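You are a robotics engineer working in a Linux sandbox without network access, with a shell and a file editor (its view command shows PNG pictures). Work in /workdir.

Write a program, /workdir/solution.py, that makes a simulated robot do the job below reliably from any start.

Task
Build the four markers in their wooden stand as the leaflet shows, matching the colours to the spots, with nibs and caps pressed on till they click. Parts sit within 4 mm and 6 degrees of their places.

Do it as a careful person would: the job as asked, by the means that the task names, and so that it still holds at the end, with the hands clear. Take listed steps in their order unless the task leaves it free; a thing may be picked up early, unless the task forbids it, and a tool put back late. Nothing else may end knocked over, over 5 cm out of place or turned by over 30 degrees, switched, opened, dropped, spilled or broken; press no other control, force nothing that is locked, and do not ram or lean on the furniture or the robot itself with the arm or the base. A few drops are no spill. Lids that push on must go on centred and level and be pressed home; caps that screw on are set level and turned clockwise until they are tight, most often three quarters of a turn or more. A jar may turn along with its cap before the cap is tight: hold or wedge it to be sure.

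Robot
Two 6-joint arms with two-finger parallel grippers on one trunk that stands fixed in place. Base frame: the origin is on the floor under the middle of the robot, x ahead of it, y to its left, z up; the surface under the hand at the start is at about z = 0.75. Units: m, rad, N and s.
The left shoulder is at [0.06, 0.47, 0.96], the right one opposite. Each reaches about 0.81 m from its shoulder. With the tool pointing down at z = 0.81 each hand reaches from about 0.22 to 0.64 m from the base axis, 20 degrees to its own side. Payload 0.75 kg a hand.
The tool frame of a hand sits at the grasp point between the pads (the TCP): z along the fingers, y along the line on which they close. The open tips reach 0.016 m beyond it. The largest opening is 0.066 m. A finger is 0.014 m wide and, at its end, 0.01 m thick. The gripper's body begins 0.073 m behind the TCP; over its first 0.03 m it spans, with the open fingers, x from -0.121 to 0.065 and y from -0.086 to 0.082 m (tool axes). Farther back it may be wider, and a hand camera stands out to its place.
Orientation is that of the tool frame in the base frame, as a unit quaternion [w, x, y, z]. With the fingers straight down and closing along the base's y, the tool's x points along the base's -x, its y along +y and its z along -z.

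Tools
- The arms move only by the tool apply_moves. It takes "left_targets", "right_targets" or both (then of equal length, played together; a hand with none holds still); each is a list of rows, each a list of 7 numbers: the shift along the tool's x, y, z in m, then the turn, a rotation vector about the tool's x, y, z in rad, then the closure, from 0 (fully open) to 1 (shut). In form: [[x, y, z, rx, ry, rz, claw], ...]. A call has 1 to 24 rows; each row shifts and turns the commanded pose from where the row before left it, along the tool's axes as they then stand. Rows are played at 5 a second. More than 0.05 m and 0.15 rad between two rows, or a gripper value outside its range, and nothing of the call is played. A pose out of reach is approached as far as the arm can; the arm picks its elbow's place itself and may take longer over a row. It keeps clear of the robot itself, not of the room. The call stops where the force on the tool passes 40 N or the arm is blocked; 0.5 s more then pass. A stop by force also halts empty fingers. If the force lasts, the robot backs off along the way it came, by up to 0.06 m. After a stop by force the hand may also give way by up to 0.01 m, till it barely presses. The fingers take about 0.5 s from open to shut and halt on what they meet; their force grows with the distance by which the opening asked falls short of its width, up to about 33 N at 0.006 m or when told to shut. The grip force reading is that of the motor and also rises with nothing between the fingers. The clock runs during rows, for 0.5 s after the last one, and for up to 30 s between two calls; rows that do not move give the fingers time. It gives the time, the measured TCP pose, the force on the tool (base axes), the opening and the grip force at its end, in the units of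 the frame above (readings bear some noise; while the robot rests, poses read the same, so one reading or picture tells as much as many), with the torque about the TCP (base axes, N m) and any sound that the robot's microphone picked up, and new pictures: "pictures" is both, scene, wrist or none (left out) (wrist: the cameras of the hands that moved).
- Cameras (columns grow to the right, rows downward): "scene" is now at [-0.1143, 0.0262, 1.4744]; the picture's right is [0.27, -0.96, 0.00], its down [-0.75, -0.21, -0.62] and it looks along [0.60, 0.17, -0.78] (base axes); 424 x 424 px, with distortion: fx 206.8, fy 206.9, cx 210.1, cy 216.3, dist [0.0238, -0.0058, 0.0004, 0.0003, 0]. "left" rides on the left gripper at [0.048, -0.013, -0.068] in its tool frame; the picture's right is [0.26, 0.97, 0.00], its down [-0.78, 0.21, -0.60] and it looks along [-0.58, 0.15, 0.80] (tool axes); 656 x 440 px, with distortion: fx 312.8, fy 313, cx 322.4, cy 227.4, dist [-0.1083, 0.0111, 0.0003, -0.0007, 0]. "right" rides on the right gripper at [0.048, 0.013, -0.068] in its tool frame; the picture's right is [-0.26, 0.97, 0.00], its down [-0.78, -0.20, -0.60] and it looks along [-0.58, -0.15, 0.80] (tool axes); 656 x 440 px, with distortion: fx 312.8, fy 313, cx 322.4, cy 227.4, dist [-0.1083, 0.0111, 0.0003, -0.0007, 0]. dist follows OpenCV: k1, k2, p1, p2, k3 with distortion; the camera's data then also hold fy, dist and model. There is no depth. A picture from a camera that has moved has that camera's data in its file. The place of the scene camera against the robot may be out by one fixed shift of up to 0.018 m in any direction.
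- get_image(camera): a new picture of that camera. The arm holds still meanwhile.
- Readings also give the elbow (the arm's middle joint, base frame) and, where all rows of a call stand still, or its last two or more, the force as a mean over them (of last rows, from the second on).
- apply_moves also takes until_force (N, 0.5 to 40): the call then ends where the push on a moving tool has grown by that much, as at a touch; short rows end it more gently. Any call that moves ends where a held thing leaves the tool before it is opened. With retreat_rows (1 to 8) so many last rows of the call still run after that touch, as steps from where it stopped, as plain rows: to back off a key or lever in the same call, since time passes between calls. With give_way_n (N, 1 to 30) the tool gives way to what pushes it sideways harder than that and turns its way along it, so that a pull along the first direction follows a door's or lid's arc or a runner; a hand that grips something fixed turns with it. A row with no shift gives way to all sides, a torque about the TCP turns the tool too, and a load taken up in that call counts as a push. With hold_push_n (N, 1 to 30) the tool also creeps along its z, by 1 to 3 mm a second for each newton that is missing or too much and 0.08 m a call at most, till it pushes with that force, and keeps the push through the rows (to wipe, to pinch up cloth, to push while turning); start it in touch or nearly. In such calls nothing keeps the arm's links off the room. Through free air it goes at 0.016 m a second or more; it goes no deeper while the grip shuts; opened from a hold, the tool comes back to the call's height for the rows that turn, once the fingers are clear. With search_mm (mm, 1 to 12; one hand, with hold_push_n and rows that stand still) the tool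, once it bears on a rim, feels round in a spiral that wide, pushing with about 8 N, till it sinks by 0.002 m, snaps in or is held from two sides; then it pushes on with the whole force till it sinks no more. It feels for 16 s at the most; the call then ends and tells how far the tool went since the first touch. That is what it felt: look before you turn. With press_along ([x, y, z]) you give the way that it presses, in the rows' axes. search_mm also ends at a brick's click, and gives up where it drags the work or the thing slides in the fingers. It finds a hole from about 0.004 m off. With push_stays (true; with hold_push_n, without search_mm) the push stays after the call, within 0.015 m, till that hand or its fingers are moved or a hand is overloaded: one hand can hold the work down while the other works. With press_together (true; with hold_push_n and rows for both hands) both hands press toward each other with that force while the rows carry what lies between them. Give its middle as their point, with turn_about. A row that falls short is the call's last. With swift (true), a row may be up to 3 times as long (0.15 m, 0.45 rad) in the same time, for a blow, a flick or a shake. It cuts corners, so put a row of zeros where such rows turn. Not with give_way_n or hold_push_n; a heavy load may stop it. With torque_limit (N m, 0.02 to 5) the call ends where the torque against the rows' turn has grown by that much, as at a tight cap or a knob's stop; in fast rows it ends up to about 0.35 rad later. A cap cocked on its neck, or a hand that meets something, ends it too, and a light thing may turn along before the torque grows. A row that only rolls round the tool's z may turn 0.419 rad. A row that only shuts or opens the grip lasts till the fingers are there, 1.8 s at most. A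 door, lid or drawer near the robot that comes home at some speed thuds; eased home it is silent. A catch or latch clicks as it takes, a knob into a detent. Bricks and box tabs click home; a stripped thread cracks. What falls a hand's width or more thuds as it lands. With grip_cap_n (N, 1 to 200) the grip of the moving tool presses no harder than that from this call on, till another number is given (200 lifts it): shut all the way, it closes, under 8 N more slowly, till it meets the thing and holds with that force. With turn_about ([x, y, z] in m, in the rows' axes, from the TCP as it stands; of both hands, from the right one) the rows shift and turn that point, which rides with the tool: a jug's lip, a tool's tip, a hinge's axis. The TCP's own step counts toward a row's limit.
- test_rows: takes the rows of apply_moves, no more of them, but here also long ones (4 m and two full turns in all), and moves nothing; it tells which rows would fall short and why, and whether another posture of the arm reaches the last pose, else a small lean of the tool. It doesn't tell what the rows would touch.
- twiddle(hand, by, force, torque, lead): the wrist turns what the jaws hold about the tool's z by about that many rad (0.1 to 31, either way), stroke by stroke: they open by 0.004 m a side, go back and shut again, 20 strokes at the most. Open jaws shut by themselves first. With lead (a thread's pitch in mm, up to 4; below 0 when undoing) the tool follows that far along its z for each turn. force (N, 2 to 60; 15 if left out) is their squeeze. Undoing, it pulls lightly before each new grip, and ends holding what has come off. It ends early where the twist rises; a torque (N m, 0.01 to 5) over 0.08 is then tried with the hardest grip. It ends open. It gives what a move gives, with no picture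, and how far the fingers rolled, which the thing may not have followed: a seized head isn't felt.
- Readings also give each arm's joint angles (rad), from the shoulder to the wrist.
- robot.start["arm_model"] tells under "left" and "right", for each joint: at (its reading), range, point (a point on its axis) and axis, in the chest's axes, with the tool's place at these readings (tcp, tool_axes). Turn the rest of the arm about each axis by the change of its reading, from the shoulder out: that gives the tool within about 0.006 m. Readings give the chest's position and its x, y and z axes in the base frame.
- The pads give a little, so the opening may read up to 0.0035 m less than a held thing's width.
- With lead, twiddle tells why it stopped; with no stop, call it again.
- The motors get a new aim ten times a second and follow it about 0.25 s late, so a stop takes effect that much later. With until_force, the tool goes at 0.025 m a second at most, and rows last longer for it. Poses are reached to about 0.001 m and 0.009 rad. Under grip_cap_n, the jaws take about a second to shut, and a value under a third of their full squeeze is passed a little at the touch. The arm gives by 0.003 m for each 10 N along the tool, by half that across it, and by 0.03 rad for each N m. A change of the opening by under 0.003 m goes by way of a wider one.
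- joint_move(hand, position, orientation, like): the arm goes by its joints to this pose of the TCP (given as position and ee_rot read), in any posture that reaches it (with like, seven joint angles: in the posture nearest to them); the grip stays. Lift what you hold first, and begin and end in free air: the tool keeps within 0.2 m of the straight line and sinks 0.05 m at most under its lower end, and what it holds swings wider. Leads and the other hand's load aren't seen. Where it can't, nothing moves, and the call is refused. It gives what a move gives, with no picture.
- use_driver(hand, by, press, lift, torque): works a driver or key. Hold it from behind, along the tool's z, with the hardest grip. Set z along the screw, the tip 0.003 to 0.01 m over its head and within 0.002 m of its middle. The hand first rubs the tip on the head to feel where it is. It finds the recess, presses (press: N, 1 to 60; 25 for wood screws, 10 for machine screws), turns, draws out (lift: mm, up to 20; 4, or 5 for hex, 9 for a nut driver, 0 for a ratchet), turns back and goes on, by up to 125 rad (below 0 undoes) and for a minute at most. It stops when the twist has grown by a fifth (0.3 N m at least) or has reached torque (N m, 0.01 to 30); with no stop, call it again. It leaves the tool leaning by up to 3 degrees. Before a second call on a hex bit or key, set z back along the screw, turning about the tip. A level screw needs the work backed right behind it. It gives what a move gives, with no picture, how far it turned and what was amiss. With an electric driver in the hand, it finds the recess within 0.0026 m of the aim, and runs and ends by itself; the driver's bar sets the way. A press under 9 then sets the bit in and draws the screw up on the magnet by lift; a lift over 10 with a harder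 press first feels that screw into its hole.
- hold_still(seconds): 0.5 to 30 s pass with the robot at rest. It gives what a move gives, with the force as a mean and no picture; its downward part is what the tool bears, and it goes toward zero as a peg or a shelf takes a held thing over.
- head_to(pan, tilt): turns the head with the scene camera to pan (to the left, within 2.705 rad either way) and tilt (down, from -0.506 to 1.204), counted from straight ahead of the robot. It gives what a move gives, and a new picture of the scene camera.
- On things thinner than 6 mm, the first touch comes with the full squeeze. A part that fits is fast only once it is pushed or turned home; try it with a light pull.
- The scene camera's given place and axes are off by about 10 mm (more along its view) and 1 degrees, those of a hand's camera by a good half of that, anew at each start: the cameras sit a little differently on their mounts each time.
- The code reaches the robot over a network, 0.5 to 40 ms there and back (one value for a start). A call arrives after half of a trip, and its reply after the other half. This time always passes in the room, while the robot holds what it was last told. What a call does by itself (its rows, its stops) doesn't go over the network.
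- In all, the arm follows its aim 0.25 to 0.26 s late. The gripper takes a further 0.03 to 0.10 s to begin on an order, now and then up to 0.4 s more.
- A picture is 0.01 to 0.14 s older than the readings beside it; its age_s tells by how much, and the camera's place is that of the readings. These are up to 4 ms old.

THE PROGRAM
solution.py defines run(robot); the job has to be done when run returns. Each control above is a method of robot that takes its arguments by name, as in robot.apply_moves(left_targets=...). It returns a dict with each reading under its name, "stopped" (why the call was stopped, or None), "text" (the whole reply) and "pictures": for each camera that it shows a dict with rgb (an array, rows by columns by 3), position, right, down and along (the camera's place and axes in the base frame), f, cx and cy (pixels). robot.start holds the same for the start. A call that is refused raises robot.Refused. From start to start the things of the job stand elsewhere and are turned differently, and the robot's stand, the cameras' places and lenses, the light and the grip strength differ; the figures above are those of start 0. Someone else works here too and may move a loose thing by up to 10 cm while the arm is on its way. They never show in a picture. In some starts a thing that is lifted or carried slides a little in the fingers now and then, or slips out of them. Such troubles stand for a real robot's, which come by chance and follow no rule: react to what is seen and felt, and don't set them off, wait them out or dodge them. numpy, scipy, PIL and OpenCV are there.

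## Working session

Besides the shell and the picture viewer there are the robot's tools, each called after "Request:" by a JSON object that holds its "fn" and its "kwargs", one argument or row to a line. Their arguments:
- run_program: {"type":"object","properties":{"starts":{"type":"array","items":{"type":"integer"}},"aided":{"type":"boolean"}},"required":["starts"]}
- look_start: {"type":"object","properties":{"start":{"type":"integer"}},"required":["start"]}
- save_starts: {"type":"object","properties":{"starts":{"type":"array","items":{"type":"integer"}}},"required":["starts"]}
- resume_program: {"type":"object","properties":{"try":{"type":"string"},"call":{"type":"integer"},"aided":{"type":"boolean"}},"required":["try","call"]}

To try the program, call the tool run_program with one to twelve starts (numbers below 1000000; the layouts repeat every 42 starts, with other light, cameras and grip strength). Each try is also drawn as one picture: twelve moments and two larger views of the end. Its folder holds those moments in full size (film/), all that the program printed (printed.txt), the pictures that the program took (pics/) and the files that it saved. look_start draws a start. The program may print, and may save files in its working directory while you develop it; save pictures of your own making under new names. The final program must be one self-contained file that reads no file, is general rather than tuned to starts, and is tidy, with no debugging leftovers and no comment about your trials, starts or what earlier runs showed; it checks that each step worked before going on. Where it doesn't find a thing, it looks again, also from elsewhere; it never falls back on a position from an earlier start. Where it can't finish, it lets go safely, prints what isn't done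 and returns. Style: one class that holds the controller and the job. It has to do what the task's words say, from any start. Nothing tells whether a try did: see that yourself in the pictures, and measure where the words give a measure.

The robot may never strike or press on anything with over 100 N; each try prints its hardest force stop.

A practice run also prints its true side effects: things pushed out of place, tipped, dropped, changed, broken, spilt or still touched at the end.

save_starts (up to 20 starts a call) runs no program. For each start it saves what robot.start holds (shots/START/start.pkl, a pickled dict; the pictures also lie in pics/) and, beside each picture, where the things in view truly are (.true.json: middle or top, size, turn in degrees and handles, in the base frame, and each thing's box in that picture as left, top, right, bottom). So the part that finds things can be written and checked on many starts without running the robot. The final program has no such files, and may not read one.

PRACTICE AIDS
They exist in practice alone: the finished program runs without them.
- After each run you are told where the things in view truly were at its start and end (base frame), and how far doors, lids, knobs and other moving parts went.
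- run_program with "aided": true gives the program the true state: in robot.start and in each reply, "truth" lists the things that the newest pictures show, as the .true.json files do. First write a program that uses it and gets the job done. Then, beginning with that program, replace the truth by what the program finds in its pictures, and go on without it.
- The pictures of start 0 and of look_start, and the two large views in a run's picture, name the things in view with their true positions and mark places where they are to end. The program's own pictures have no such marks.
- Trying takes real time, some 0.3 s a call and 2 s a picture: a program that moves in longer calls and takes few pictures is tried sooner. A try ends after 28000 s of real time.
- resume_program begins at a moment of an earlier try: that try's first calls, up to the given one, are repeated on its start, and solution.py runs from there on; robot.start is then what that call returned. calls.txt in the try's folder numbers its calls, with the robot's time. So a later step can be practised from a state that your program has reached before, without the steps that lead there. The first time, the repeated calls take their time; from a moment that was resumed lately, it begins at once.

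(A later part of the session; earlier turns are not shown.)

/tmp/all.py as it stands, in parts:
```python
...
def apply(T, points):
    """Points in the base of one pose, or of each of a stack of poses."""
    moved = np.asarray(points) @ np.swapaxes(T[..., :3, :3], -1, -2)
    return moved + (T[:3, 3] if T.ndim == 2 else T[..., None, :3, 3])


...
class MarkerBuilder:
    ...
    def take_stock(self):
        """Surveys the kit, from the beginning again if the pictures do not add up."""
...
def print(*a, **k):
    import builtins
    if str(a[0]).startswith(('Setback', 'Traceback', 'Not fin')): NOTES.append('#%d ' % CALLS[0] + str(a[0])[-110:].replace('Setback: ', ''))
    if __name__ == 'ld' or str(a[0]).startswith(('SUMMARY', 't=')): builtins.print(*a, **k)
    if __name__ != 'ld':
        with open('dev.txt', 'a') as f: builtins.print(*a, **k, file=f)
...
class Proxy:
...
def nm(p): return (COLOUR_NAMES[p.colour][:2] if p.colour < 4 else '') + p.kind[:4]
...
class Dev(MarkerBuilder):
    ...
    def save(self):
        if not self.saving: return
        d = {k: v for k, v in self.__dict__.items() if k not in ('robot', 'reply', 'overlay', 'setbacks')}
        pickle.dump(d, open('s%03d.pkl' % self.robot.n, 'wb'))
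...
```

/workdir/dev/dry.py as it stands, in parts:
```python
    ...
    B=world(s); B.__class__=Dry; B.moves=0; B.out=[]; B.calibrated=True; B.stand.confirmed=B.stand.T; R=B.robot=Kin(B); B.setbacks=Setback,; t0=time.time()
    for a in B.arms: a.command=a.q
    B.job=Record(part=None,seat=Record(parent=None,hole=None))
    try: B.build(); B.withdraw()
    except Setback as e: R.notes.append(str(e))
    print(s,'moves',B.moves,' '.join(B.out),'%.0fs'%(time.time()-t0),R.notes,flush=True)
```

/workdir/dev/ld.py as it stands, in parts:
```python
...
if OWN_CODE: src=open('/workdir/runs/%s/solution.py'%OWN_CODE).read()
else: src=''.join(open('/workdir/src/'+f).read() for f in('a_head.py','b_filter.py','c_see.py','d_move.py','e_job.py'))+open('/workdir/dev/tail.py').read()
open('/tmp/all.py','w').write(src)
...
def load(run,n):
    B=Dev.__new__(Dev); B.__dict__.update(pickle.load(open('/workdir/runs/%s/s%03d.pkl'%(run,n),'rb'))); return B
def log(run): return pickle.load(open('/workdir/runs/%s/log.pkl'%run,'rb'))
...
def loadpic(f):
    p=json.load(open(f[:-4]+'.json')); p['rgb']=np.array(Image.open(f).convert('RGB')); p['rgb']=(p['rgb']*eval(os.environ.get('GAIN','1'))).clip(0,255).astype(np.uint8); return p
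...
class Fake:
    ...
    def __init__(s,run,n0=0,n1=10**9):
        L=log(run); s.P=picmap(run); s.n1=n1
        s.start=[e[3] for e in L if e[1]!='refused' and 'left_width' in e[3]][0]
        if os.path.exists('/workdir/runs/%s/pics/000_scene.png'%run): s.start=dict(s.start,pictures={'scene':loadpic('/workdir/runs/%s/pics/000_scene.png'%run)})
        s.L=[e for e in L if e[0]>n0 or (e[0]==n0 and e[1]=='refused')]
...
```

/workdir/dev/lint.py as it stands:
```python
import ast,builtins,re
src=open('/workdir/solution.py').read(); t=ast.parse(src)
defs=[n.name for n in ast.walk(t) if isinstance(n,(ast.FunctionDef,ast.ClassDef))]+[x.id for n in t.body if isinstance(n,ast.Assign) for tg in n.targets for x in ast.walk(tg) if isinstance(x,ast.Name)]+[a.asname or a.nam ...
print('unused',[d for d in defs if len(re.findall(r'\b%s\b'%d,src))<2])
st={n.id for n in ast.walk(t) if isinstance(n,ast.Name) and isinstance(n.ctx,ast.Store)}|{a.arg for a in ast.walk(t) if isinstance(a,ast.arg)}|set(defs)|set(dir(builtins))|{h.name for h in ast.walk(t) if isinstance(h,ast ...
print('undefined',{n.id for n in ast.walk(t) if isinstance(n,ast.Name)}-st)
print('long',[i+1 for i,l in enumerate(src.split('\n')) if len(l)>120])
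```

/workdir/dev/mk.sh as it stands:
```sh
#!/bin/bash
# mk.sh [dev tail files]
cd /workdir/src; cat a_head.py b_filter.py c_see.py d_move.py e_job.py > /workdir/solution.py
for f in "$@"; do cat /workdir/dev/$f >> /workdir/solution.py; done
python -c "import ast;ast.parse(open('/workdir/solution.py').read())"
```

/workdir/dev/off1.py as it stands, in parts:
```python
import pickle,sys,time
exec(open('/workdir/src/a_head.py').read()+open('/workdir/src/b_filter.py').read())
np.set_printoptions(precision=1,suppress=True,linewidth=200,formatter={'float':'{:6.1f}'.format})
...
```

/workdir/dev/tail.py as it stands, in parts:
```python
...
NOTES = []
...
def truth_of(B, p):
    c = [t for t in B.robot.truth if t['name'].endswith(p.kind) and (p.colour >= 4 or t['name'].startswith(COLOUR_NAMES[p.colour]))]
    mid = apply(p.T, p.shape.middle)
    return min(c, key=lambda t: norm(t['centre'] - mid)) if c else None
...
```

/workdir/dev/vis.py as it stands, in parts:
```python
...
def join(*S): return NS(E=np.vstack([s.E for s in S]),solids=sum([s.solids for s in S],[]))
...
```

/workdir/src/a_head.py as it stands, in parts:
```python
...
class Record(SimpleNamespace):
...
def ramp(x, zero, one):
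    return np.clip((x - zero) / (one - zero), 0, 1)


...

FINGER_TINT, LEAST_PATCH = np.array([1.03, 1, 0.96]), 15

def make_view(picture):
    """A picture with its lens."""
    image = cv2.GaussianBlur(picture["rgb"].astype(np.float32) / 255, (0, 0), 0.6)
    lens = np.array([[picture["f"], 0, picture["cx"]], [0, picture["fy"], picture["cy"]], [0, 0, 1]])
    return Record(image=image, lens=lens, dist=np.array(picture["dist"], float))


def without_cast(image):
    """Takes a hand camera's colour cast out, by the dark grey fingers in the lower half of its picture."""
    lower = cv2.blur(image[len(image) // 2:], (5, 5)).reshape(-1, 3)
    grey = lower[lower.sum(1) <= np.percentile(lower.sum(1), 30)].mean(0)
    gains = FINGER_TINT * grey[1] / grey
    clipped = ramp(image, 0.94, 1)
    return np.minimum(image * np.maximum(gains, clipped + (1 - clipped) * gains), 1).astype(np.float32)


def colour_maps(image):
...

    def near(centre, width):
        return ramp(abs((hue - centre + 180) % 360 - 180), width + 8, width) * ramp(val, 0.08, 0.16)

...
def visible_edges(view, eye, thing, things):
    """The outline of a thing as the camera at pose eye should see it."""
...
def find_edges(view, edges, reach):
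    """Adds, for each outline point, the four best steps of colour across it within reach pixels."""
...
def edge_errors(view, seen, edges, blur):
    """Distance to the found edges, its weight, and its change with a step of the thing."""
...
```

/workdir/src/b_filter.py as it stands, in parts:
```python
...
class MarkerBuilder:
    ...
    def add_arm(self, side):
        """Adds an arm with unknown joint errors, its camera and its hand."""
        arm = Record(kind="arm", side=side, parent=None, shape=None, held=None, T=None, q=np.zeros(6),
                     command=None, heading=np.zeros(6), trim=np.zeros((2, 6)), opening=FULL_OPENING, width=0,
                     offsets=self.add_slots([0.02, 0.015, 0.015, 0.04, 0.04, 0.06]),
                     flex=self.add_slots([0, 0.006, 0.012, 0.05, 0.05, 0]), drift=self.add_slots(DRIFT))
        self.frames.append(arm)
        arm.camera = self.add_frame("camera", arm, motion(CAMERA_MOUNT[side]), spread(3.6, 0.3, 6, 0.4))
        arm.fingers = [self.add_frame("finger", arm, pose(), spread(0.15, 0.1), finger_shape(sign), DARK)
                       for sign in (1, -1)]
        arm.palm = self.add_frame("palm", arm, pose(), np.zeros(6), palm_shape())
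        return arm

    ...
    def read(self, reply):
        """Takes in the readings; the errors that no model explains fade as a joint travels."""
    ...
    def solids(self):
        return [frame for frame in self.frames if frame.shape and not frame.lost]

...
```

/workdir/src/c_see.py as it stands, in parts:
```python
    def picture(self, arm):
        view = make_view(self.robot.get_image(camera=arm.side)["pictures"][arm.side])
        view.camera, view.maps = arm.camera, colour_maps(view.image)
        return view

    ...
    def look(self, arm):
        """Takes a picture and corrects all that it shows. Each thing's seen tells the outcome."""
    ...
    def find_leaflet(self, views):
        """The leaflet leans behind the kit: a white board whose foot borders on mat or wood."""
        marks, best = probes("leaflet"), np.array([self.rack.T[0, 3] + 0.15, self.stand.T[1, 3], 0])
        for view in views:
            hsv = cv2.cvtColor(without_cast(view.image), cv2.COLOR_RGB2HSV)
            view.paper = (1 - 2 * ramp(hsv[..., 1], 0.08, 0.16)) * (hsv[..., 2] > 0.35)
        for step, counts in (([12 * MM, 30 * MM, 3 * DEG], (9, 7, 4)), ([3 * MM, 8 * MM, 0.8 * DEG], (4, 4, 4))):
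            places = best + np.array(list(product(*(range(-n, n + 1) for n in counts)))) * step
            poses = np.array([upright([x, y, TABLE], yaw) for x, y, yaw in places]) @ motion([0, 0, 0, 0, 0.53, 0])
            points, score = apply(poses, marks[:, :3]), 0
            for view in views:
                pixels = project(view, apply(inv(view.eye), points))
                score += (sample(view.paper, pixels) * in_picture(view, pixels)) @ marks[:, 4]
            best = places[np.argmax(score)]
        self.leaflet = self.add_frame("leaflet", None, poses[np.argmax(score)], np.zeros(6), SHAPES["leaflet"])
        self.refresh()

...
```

```bash
cd /workdir; cat > /tmp/w1.py <<'E'
import glob,cv2,numpy as np
from PIL import Image
def grey(im,p=30):
    im=cv2.GaussianBlur(im.astype(np.float32)/255,(0,0),.6)
    lower=cv2.blur(im[len(im)//2:],(5,5)).reshape(-1,3)
    return lower[lower.sum(1)<=np.percentile(lower.sum(1),p)].mean(0)
R=[]
for f in sorted(glob.glob('shots/*/pics/000_left.png')+glob.glob('shots/*/pics/000_right.png')):
    im=np.array(Image.open(f).convert('RGB')); g=grey(im); g2=grey(im,15)
    R.append((g[0]/g[1],g[2]/g[1],g[1],g2[0]/g2[1],g2[2]/g2[1],f))
A=np.array([r[:5] for r in R])
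np.set_printoptions(precision=3,suppress=True)
for s in('left','right'):
    m=np.array([s in r[5] for r in R]); print(s,np.percentile(A[m],[0,2,16,50,84,98,100],axis=0))
print(np.percentile(abs(A[:,0]-A[:,3]),[50,90,100]))
R.sort(key=lambda r:r[0]/r[1])
sel=R[:4]+R[-4:]
print([(round(r[0],2),round(r[1],2),r[5].split('/')[1]+r[5][-9:-4]) for r in sel])
ims=[]
for r in sel:
    im=np.array(Image.open(r[5]).convert('RGB')); g=grey(im); o=(im*(g[1]/g*[1.01,1,.98])).clip(0,255).astype(np.uint8)
    ims.append(np.vstack([cv2.resize(x,None,fx=.45,fy=.45,interpolation=cv2.INTER_AREA) for x in (im,o)]))
Image.fromarray(np.vstack([np.hstack(ims[:4]),np.hstack(ims[4:])])).save('/tmp/w1.png')
E
python /tmp/w1.py
```

```text
left [[0.908 0.849 0.07  0.899 0.836]
 [0.947 0.87  0.084 0.942 0.854]
 [0.994 0.903 0.103 0.992 0.895]
 [1.041 0.95  0.122 1.044 0.95 ]
 [1.095 1.01  0.143 1.103 1.013]
 [1.139 1.059 0.157 1.149 1.072]
 [1.183 1.073 0.166 1.201 1.086]]
right [[0.925 0.816 0.075 0.921 0.801]
 [0.949 0.855 0.099 0.943 0.847]
 [0.994 0.898 0.116 0.994 0.892]
 [1.042 0.946 0.133 1.049 0.946]
 [1.085 0.994 0.152 1.095 1.001]
 [1.14  1.059 0.182 1.153 1.069]
 [1.189 1.081 0.208 1.213 1.093]]
[0.006 0.013 0.032]
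[(np.float32(0.93), np.float32(1.08), '5050right'), (np.float32(0.91), np.float32(1.04), '5048_left'), (np.float32(0.93), np.float32(1.07), '5070_left'), (np.float32(0.94), np.float32(1.06), '5031right'), (np.float32(1.14), np.float32(0.84), '5013right'), (np.float32(1.12), np.float32(0.82), '5055right'), (np.float32(1.18), np.float32(0.85), '40_left'), (np.float32(1.18), np.float32(0.85), '5024_left')]
```

View /tmp/w1.png

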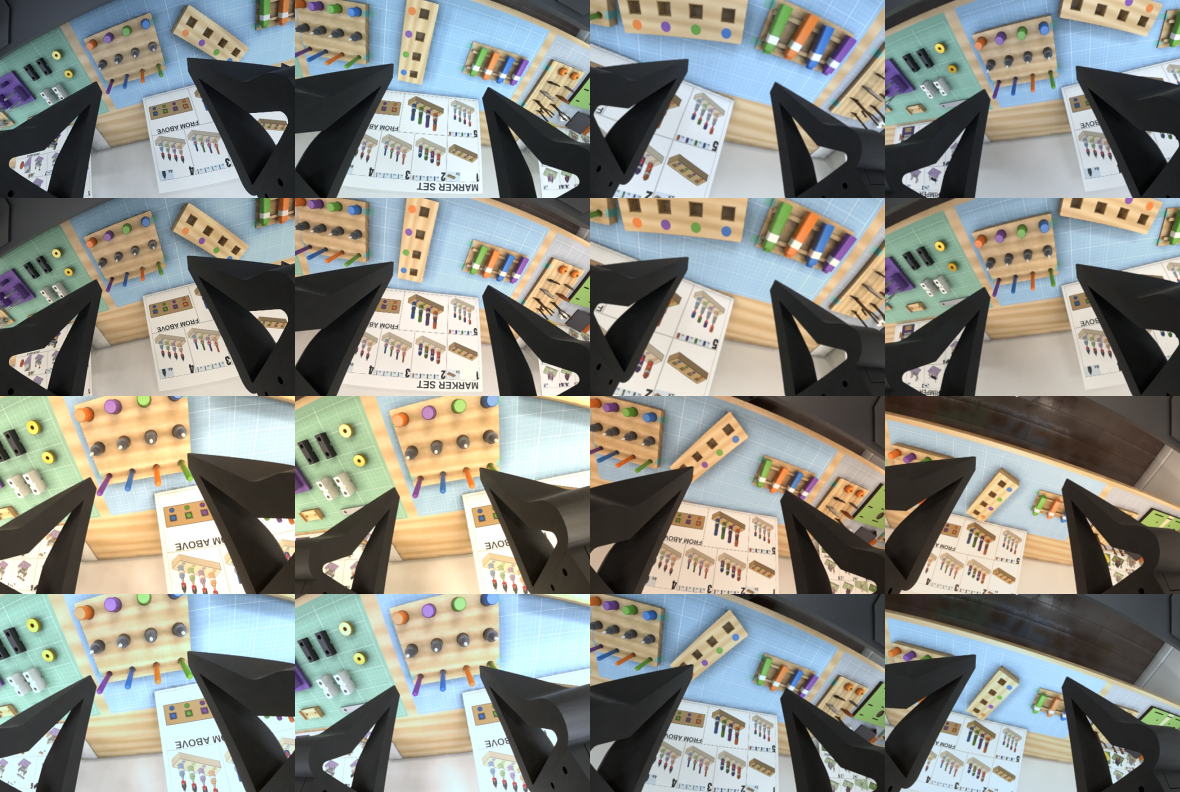

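```bash
cd /workdir; cat > /tmp/w2.py <<'E'
import glob,cv2,numpy as np,json
from PIL import Image
def grey(im,p=30):
    im=cv2.GaussianBlur(im.astype(np.float32)/255,(0,0),.6)
    lower=cv2.blur(im[len(im)//2:],(5,5)).reshape(-1,3)
    return lower[lower.sum(1)<=np.percentile(lower.sum(1),p)].mean(0)
R=[]
for f in sorted(glob.glob('shots/*/pics/000_left.png')+glob.glob('shots/*/pics/000_right.png')):
    im=np.array(Image.open(f).convert('RGB')); g=grey(im)
    T=json.load(open(f[:-4]+'.true.json'))
    T=T if isinstance(T,list) else T.get('things',T)
    x=im.astype(np.float32)/255
    hsv=cv2.cvtColor(x,cv2.COLOR_RGB2HSV)
    # wood of stand / rack
    row=[np.log(g[0]/g[1]),np.log(g[2]/g[1])]
    st=[t for t in T if 'stand' in t['name'] or 'rack' in t['name']]
    px=[]
    for t in st:
        b=t.get('box')
        if not b: continue
        l,tp,r,bt=[int(max(v,0)) for v in b]
        h=hsv[tp:bt,l:r].reshape(-1,3); c=x[tp:bt,l:r].reshape(-1,3)
        px.append(c[(h[:,0]>20)&(h[:,0]<55)&(h[:,1]>.12)&(h[:,1]<.6)&(h[:,2]>.5)])
    if not px or len(np.vstack(px))<1000: continue
    w=np.median(np.vstack(px),0)
    if w.max()>.93: continue
    R.append(row+[np.log(w[0]/w[1]),np.log(w[2]/w[1]),'left' in f])
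A=np.array(R,float); print(len(A))
for m in (A[:,4]==1,A[:,4]==0):
  for k in (0,1):
    p=np.polyfit(A[m,k],A[m,2+k],1); print(m.sum(),k,p.round(3),'sd raw',A[m,2+k].std().round(3),'resid',(A[m,2+k]-np.polyval(p,A[m,k])).std().round(3),'full',(A[m,2+k]-A[m,k]).std().round(3))
E
python /tmp/w2.py; python -c "
import json;T=json.load(open('/workdir/shots/5028/pics/000_left.true.json'));print(str(T)[:500])"
```

```text
257
142 0 [0.535 0.132] sd raw 0.031 resid 0.019 full 0.029
142 1 [ 0.629 -0.247] sd raw 0.034 resid 0.014 full 0.023
115 0 [0.473 0.123] sd raw 0.034 resid 0.028 full 0.036
115 1 [ 0.524 -0.255] sd raw 0.033 resid 0.018 full 0.031
{'time_s': 0.0, 'things': [{'name': 'marker stand', 'centre': [0.384, 0.057, 0.768], 'size': [0.22, 0.075, 0.036], 'yaw': 100.0, 'tilt': 0, 'foot_top_z': [0.75, 0.786], 'box': [114, 38, 375, 160]}, {'name': 'orange marker barrel', 'centre': [0.359, 0.274, 0.775], 'size': [0.02, 0.02, 0.088], 'yaw': -94.0, 'tilt': 90, 'foot_top_z': [0.765, 0.785], 'box': [434, 96, 505, 183]}, {'name': 'orange ink cartridge', 'centre': [0.42, -0.155, 0.802], 'size': [0.01, 0.01, 0.094], 'yaw': -90.0, 'tilt': 0, 'f
```

```bash
cd /workdir/dev; cat sub.py; cat x0.py; cat > /tmp/e1.py <<'E'
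import sys; sys.path.insert(0,'/workdir/dev')
import re
def sub(f,a,b):
    p='/workdir/src/'+f; s=open(p).read(); assert s.count(a)==1,(f,a,s.count(a)); open(p,'w').write(s.replace(a,b))
s=open('/workdir/src/a_head.py').read()
i=s.index('def without_cast'); j=s.index('    def near(centre, width)')
s=s[:i]+'''def white_balance(picture):
    """Gains against a hand camera's colour cast, which shows most on the grey fingers low in its picture."""
    image = make_view(picture).image
    lower = cv2.blur(image[len(image) // 2:], (5, 5)).reshape(-1, 3)
    grey = lower[lower.sum(1) <= np.percentile(lower.sum(1), 30)].mean(0)
    return (FINGER_TINT * grey[1] / grey) ** 0.75


def balanced_hsv(image, gains):
    """Hue, saturation and value after the gains; what is overexposed stays so."""
    clipped = ramp(image, 0.94, 1)
    image = np.minimum(image * np.maximum(gains, clipped + (1 - clipped) * gains), 1)
    return cv2.split(cv2.cvtColor(image.astype(np.float32), cv2.COLOR_RGB2HSV))


def colour_maps(hue, sat, val):
    """For each colour, how well each pixel of a hand camera's picture fits it."""
'''+s[j:]
s=s.replace('np.array([1.03, 1, 0.96]), 15','np.array([1.02, 1, 0.97]), 15')
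open('/workdir/src/a_head.py','w').write(s)
sub('c_see.py','''        view.camera, view.maps = arm.camera, colour_maps(view.image)
''','''        view.hsv = balanced_hsv(view.image, arm.gains)
        view.camera, view.maps = arm.camera, colour_maps(*view.hsv)
''')
sub('c_see.py','''            hsv = cv2.cvtColor(without_cast(view.image), cv2.COLOR_RGB2HSV)
            view.paper = (1 - 2 * ramp(hsv[..., 1], 0.08, 0.16)) * (hsv[..., 2] > 0.35)
''','''            view.paper = (1 - 2 * ramp(view.hsv[1], 0.08, 0.16)) * (view.hsv[2] > 0.35)
''')
sub('b_filter.py','''        self.frames.append(arm)
''','''        arm.gains = white_balance(self.robot.start["pictures"][side])
        self.frames.append(arm)
''')
E
python /tmp/e1.py
python - <<'E'
s=open('/workdir/dev/ld.py').read()
s=s.replace("""'rb'))); return B""","""'rb')))
    for a in B.arms:
        f='/workdir/runs/%s/pics/000_%s.png'%(run,a.side)
        if not hasattr(a,'gains'): a.gains=white_balance(loadpic(f)) if os.path.exists(f) else np.ones(3)
    return B""")
s=s.replace("pictures={'scene':loadpic('/workdir/runs/%s/pics/000_scene.png'%run)})","pictures={c:loadpic('/workdir/runs/%s/pics/000_%s.png'%(run,c)) for c in('scene','left','right')})")
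open('/workdir/dev/ld.py','w').write(s)
open('/workdir/dev/ev.py','w').write('''# ev.py run...: passive replay of pictures; shares per kind under several white balances
import ld
from ld import *
import collections
VAR={'raw':None,'1.00/.99^.75':(1,.99,.75),'1.02/.97^.75':(1.02,.97,.75),'1.04/.95^.75':(1.04,.95,.75),'1.02/.97^1':(1.02,.97,1)}
res=collections.defaultdict(list)
for run in sys.argv[1:]:
    S=sorted(int(os.path.basename(f)[1:-4]) for f in glob.glob('/workdir/runs/%s/s*.pkl'%run))[::2]
    for n0 in S:
        B=load(run,n0); 
        if any(a.held for a in B.arms) or B.stand.lost: continue
        F=Fake(run,n0); B.robot=R=Proxy(F,n0); B.verbose=0; B.saving=False; k=0
        while F.L and k<2:
            n,name,kw,m=F.L[0]
            if name=='refused': F.L.pop(0); continue
            if name!='get_image': B.read(getattr(R,name)()); continue
            arm=B.arms[kw['camera']=='right']; v=B.look(arm); k+=1
            inv_grey=arm.gains**(1/.75)/FINGER_TINT
            for name,t in VAR.items():
                v.maps=colour_maps(*balanced_hsv(v.image,(inv_grey*[t[0],1,t[1]])**t[2] if t else np.ones(3)))
                for th in [B.stand,B.rack]+B.parts:
                    if th.lost or norm(th.T[:3,3]-v.camera.T[:3,3])>.4: continue
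                    e=visible_edges(v,v.camera.T,th,[s for s in B.solids() if s is not arm.palm])
                    if e.length.sum()<80: continue
                    find_edges(v,e,4); _,w,_=edge_errors(v,inv(v.camera.T)@th.T,e,.8)
                    res[name,nm(th)].append(np.average(w,weights=e.length))
print(' '*14,' | '.join('%-12s'%n for n in VAR))
for kind in sorted({k[1] for k in res}):
    print('%-7s n%4d'%(kind,len(res['raw',kind])),' | '.join('%.3f   %.2f'%(np.mean(res[name,kind]),np.percentile(res[name,kind],5)) for name in VAR))
''')
E
./mk.sh; python lint.py; cp solution_058.py ../solution.py; ls -d ../runs/05[4-7]* | xargs -n1 basename | tr '\n' ' '
```

```text
def sub(f,a,b,n=1):
    s=open('/workdir/'+f).read(); assert s.count(a)>=1,(f,a); assert n==0 or s.count(a)==n,(f,a,s.count(a)); open('/workdir/'+f,'w').write(s.replace(a,b))
def cut(f,a,b,new):
    s=open('/workdir/'+f).read(); i=s.index(a); j=s.index(b,i); open('/workdir/'+f,'w').write(s[:i]+new+s[j:])
RESUME=None
def main(B):
    B.work()
unused ['run', '__init__', 'ORANGE', 'PURPLE', 'GREEN', 'BLUE']
undefined set()
long []
054_start475 054_start5031 055_start5031 056_start5028 056_start5037 056_start5062 056_start5098 056_start5113 056_start5162 057_start5020 057_start5037 057_start5064 057_start5162 
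```

```bash
cd /workdir/dev; time timeout 550 python ev.py 054_start475 054_start5031 056_start5028 056_start5062 056_start5098 056_start5113 057_start5020 057_start5037 057_start5064 057_start5162 2>&1 | tail -22; ls x*.py | while read f; do echo "$f: $(tr '\n' ' ' < $f | cut -c1-150)"; done
```

```text
               raw          | 1.00/.99^.75 | 1.02/.97^.75 | 1.04/.95^.75 | 1.02/.97^1  
blbarr  n  32 0.740   0.60 | 0.751   0.60 | 0.748   0.60 | 0.745   0.59 | 0.748   0.60
blcap   n  39 0.788   0.49 | 0.785   0.48 | 0.787   0.49 | 0.788   0.50 | 0.785   0.49
blcart  n  31 0.822   0.73 | 0.819   0.69 | 0.820   0.70 | 0.821   0.71 | 0.818   0.69
grbarr  n  30 0.673   0.49 | 0.719   0.59 | 0.712   0.58 | 0.704   0.55 | 0.722   0.59
grcap   n  51 0.778   0.60 | 0.803   0.62 | 0.801   0.64 | 0.798   0.65 | 0.802   0.61
grcart  n  18 0.776   0.66 | 0.817   0.77 | 0.813   0.76 | 0.807   0.74 | 0.823   0.78
nib     n 138 0.709   0.56 | 0.730   0.60 | 0.730   0.60 | 0.728   0.61 | 0.730   0.60
orbarr  n  38 0.765   0.67 | 0.772   0.67 | 0.774   0.68 | 0.775   0.68 | 0.768   0.68
orcap   n  30 0.809   0.73 | 0.827   0.77 | 0.825   0.77 | 0.821   0.76 | 0.827   0.77
orcart  n  25 0.830   0.69 | 0.847   0.72 | 0.847   0.72 | 0.846   0.71 | 0.847   0.72
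pubarr  n  35 0.739   0.50 | 0.760   0.57 | 0.756   0.57 | 0.752   0.56 | 0.759   0.57
pucap   n  50 0.773   0.56 | 0.805   0.60 | 0.800   0.58 | 0.793   0.56 | 0.803   0.57
pucart  n  23 0.851   0.78 | 0.864   0.82 | 0.860   0.81 | 0.854   0.79 | 0.860   0.82
rack    n 101 0.718   0.50 | 0.713   0.50 | 0.714   0.50 | 0.715   0.51 | 0.712   0.50
stan    n  32 0.796   0.64 | 0.804   0.64 | 0.805   0.65 | 0.804   0.65 | 0.805   0.65
x0.py: RESUME=None def main(B):     B.work() 
x1.py: RESUME=None def main(B):     B.survey(); print('SURVEYED t=%.0f'%B.robot.t)     NOTES.append('pics %d ' % sum(e[1]=='get_image' for e in B.robot.log) 
x2.py: RESUME=('011_start0',66) def main(B):     part,plan=B.job; arm=plan.arm     B.travel(arm,B.tool_over(arm,plan,.12))     c=arm.command.copy(); q0=arm.q
x3.py: RESUME=None def run(robot):     L=pickle.load(open('/workdir/runs/023_start174/log.pkl','rb'))     k=[e[2] for e in L if e[1]=='refused'][0]     B=Mar
x4.py: RESUME=None def main(B):     B.verbose=2     arm=B.arms[1]     B.swing(arm, joints_for(arm.side, B.above(arm, arm.T, 1.05)))     for side in (0,0.01,0
x5.py: RESUME=None def skeleton(side,q):     c=chain(side,q); P=c.points     return np.vstack([np.linspace(P[0],P[2],6),np.linspace(P[2],P[4],8),np.linspace(
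x6.py: RESUME=RES class Drop(Dev):     def line_up(self, plan):         how = DROPS_TO_DO.get(plan.part.kind)         if how and plan.seat.hole is not None: 
x7.py: RES=('029_start261',452) DROPS_TO_DO=dict(nib=[.5],cap=[0,.3,.5,.5,.7]) MOVES=99 RESUME=RES class Drop(Dev):     def line_up(self, plan):         how 
x8.py: RESUME=None class Mv(Dev):     count=0     def shove(self,thing):         rng=np.random.default_rng(self.robot.n)         for _ in range(200):        
x9.py: RESUME=None def main(B):     B.verbose=0; B.saving=False     B.take_stock(); rng=np.random.default_rng(1); res=[]     def tr(p):         t=truth_of(B,
real	3m49.208s
user	3m37.254s
sys	0m2.324s
```

```bash
cd /workdir/dev; cat x1.py; cat > x1.py <<'E'
RESUME=None
def main(B):
    B.saving=False
    B.take_stock()
    e=[norm(apply(p.T,p.shape.middle)-truth_of(B,p)['centre'])*1000 for p in [B.stand]+B.parts if truth_of(B,p)]
    NOTES.append('pics %d maxerr %.0f n%d unseen %s' % (sum(x[1]=='get_image' for x in B.robot.log), max(e), len(e), [nm(p) for p in B.parts if p.lost]))
E
cd /workdir; cat > /tmp/w3.py <<'E'
import glob,cv2,numpy as np
from PIL import Image
R=[]
for f in sorted(glob.glob('shots/*/pics/000_left.png')+glob.glob('shots/*/pics/000_right.png')):
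    im=np.array(Image.open(f).convert('RGB')).astype(np.float32)/255
    lower=cv2.blur(im[len(im)//2:],(5,5)).reshape(-1,3); g=lower[lower.sum(1)<=np.percentile(lower.sum(1),30)].mean(0)
    R.append(dict(s=f.split('/')[1]+f.split('_')[-1][0],warm=np.log(g[0]/g[2]),green=np.log(g[1]**2/g[0]/g[2]),clip=(im.max(2)>.98).mean(),p90=np.percentile(im.max(2),90),noise=np.median(abs(im[...,1]-cv2.blur(im[...,1],(3,3)))),
      sharp=np.percentile(abs(cv2.Laplacian(cv2.GaussianBlur(im[...,1],(0,0),.7),cv2.CV_32F)),99)/np.percentile(im[...,1],90)))
for k in('warm','green','clip','p90','noise','sharp'):
    R.sort(key=lambda r:r[k]); print(k,[(r['s'],round(float(r[k]),3)) for r in R[:5]],[(r['s'],round(float(r[k]),3)) for r in R[-5:]])
E
python /tmp/w3.py; cd dev; ./mk.sh tail.py x1.py
```

```text
RESUME=None
def main(B):
    B.survey(); print('SURVEYED t=%.0f'%B.robot.t)
    NOTES.append('pics %d ' % sum(e[1]=='get_image' for e in B.robot.log) + ' '.join(err(B,p).split(' z')[0] for p in [B.stand]+B.parts[:4]))
    B.save()
warm [('5050r', -0.155), ('5048l', -0.14), ('5070l', -0.135), ('5031r', -0.126), ('5081l', -0.109)] [('5024r', 0.307), ('5013r', 0.308), ('5055r', 0.319), ('40l', 0.322), ('5024l', 0.328)]
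green [('28l', -0.098), ('2r', -0.089), ('30l', -0.076), ('5138l', -0.072), ('5128r', -0.07)] [('5008r', 0.098), ('59r', 0.098), ('5061l', 0.105), ('5137r', 0.105), ('5010r', 0.171)]
clip [('5128r', 0.0), ('14l', 0.0), ('5059r', 0.0), ('31r', 0.0), ('28r', 0.0)] [('5020l', 0.454), ('56l', 0.458), ('5037r', 0.469), ('35r', 0.557), ('5113r', 0.578)]
p90 [('35l', 0.631), ('16l', 0.698), ('5159l', 0.702), ('5172r', 0.714), ('5017l', 0.718)] [('5020l', 1.0), ('56l', 1.0), ('5037r', 1.0), ('35r', 1.0), ('5113r', 1.0)]
noise [('35r', 0.002), ('5113r', 0.002), ('5172r', 0.003), ('5004l', 0.003), ('5059r', 0.003)] [('5169l', 0.003), ('5178l', 0.003), ('49l', 0.003), ('5093l', 0.004), ('5136l', 0.004)]
sharp [('5015l', 0.098), ('5120l', 0.098), ('5156r', 0.099), ('5062r', 0.1), ('14l', 0.101)] [('5159l', 0.268), ('5142r', 0.268), ('1201l', 0.27), ('5100l', 0.27), ('5140r', 0.272)]
```

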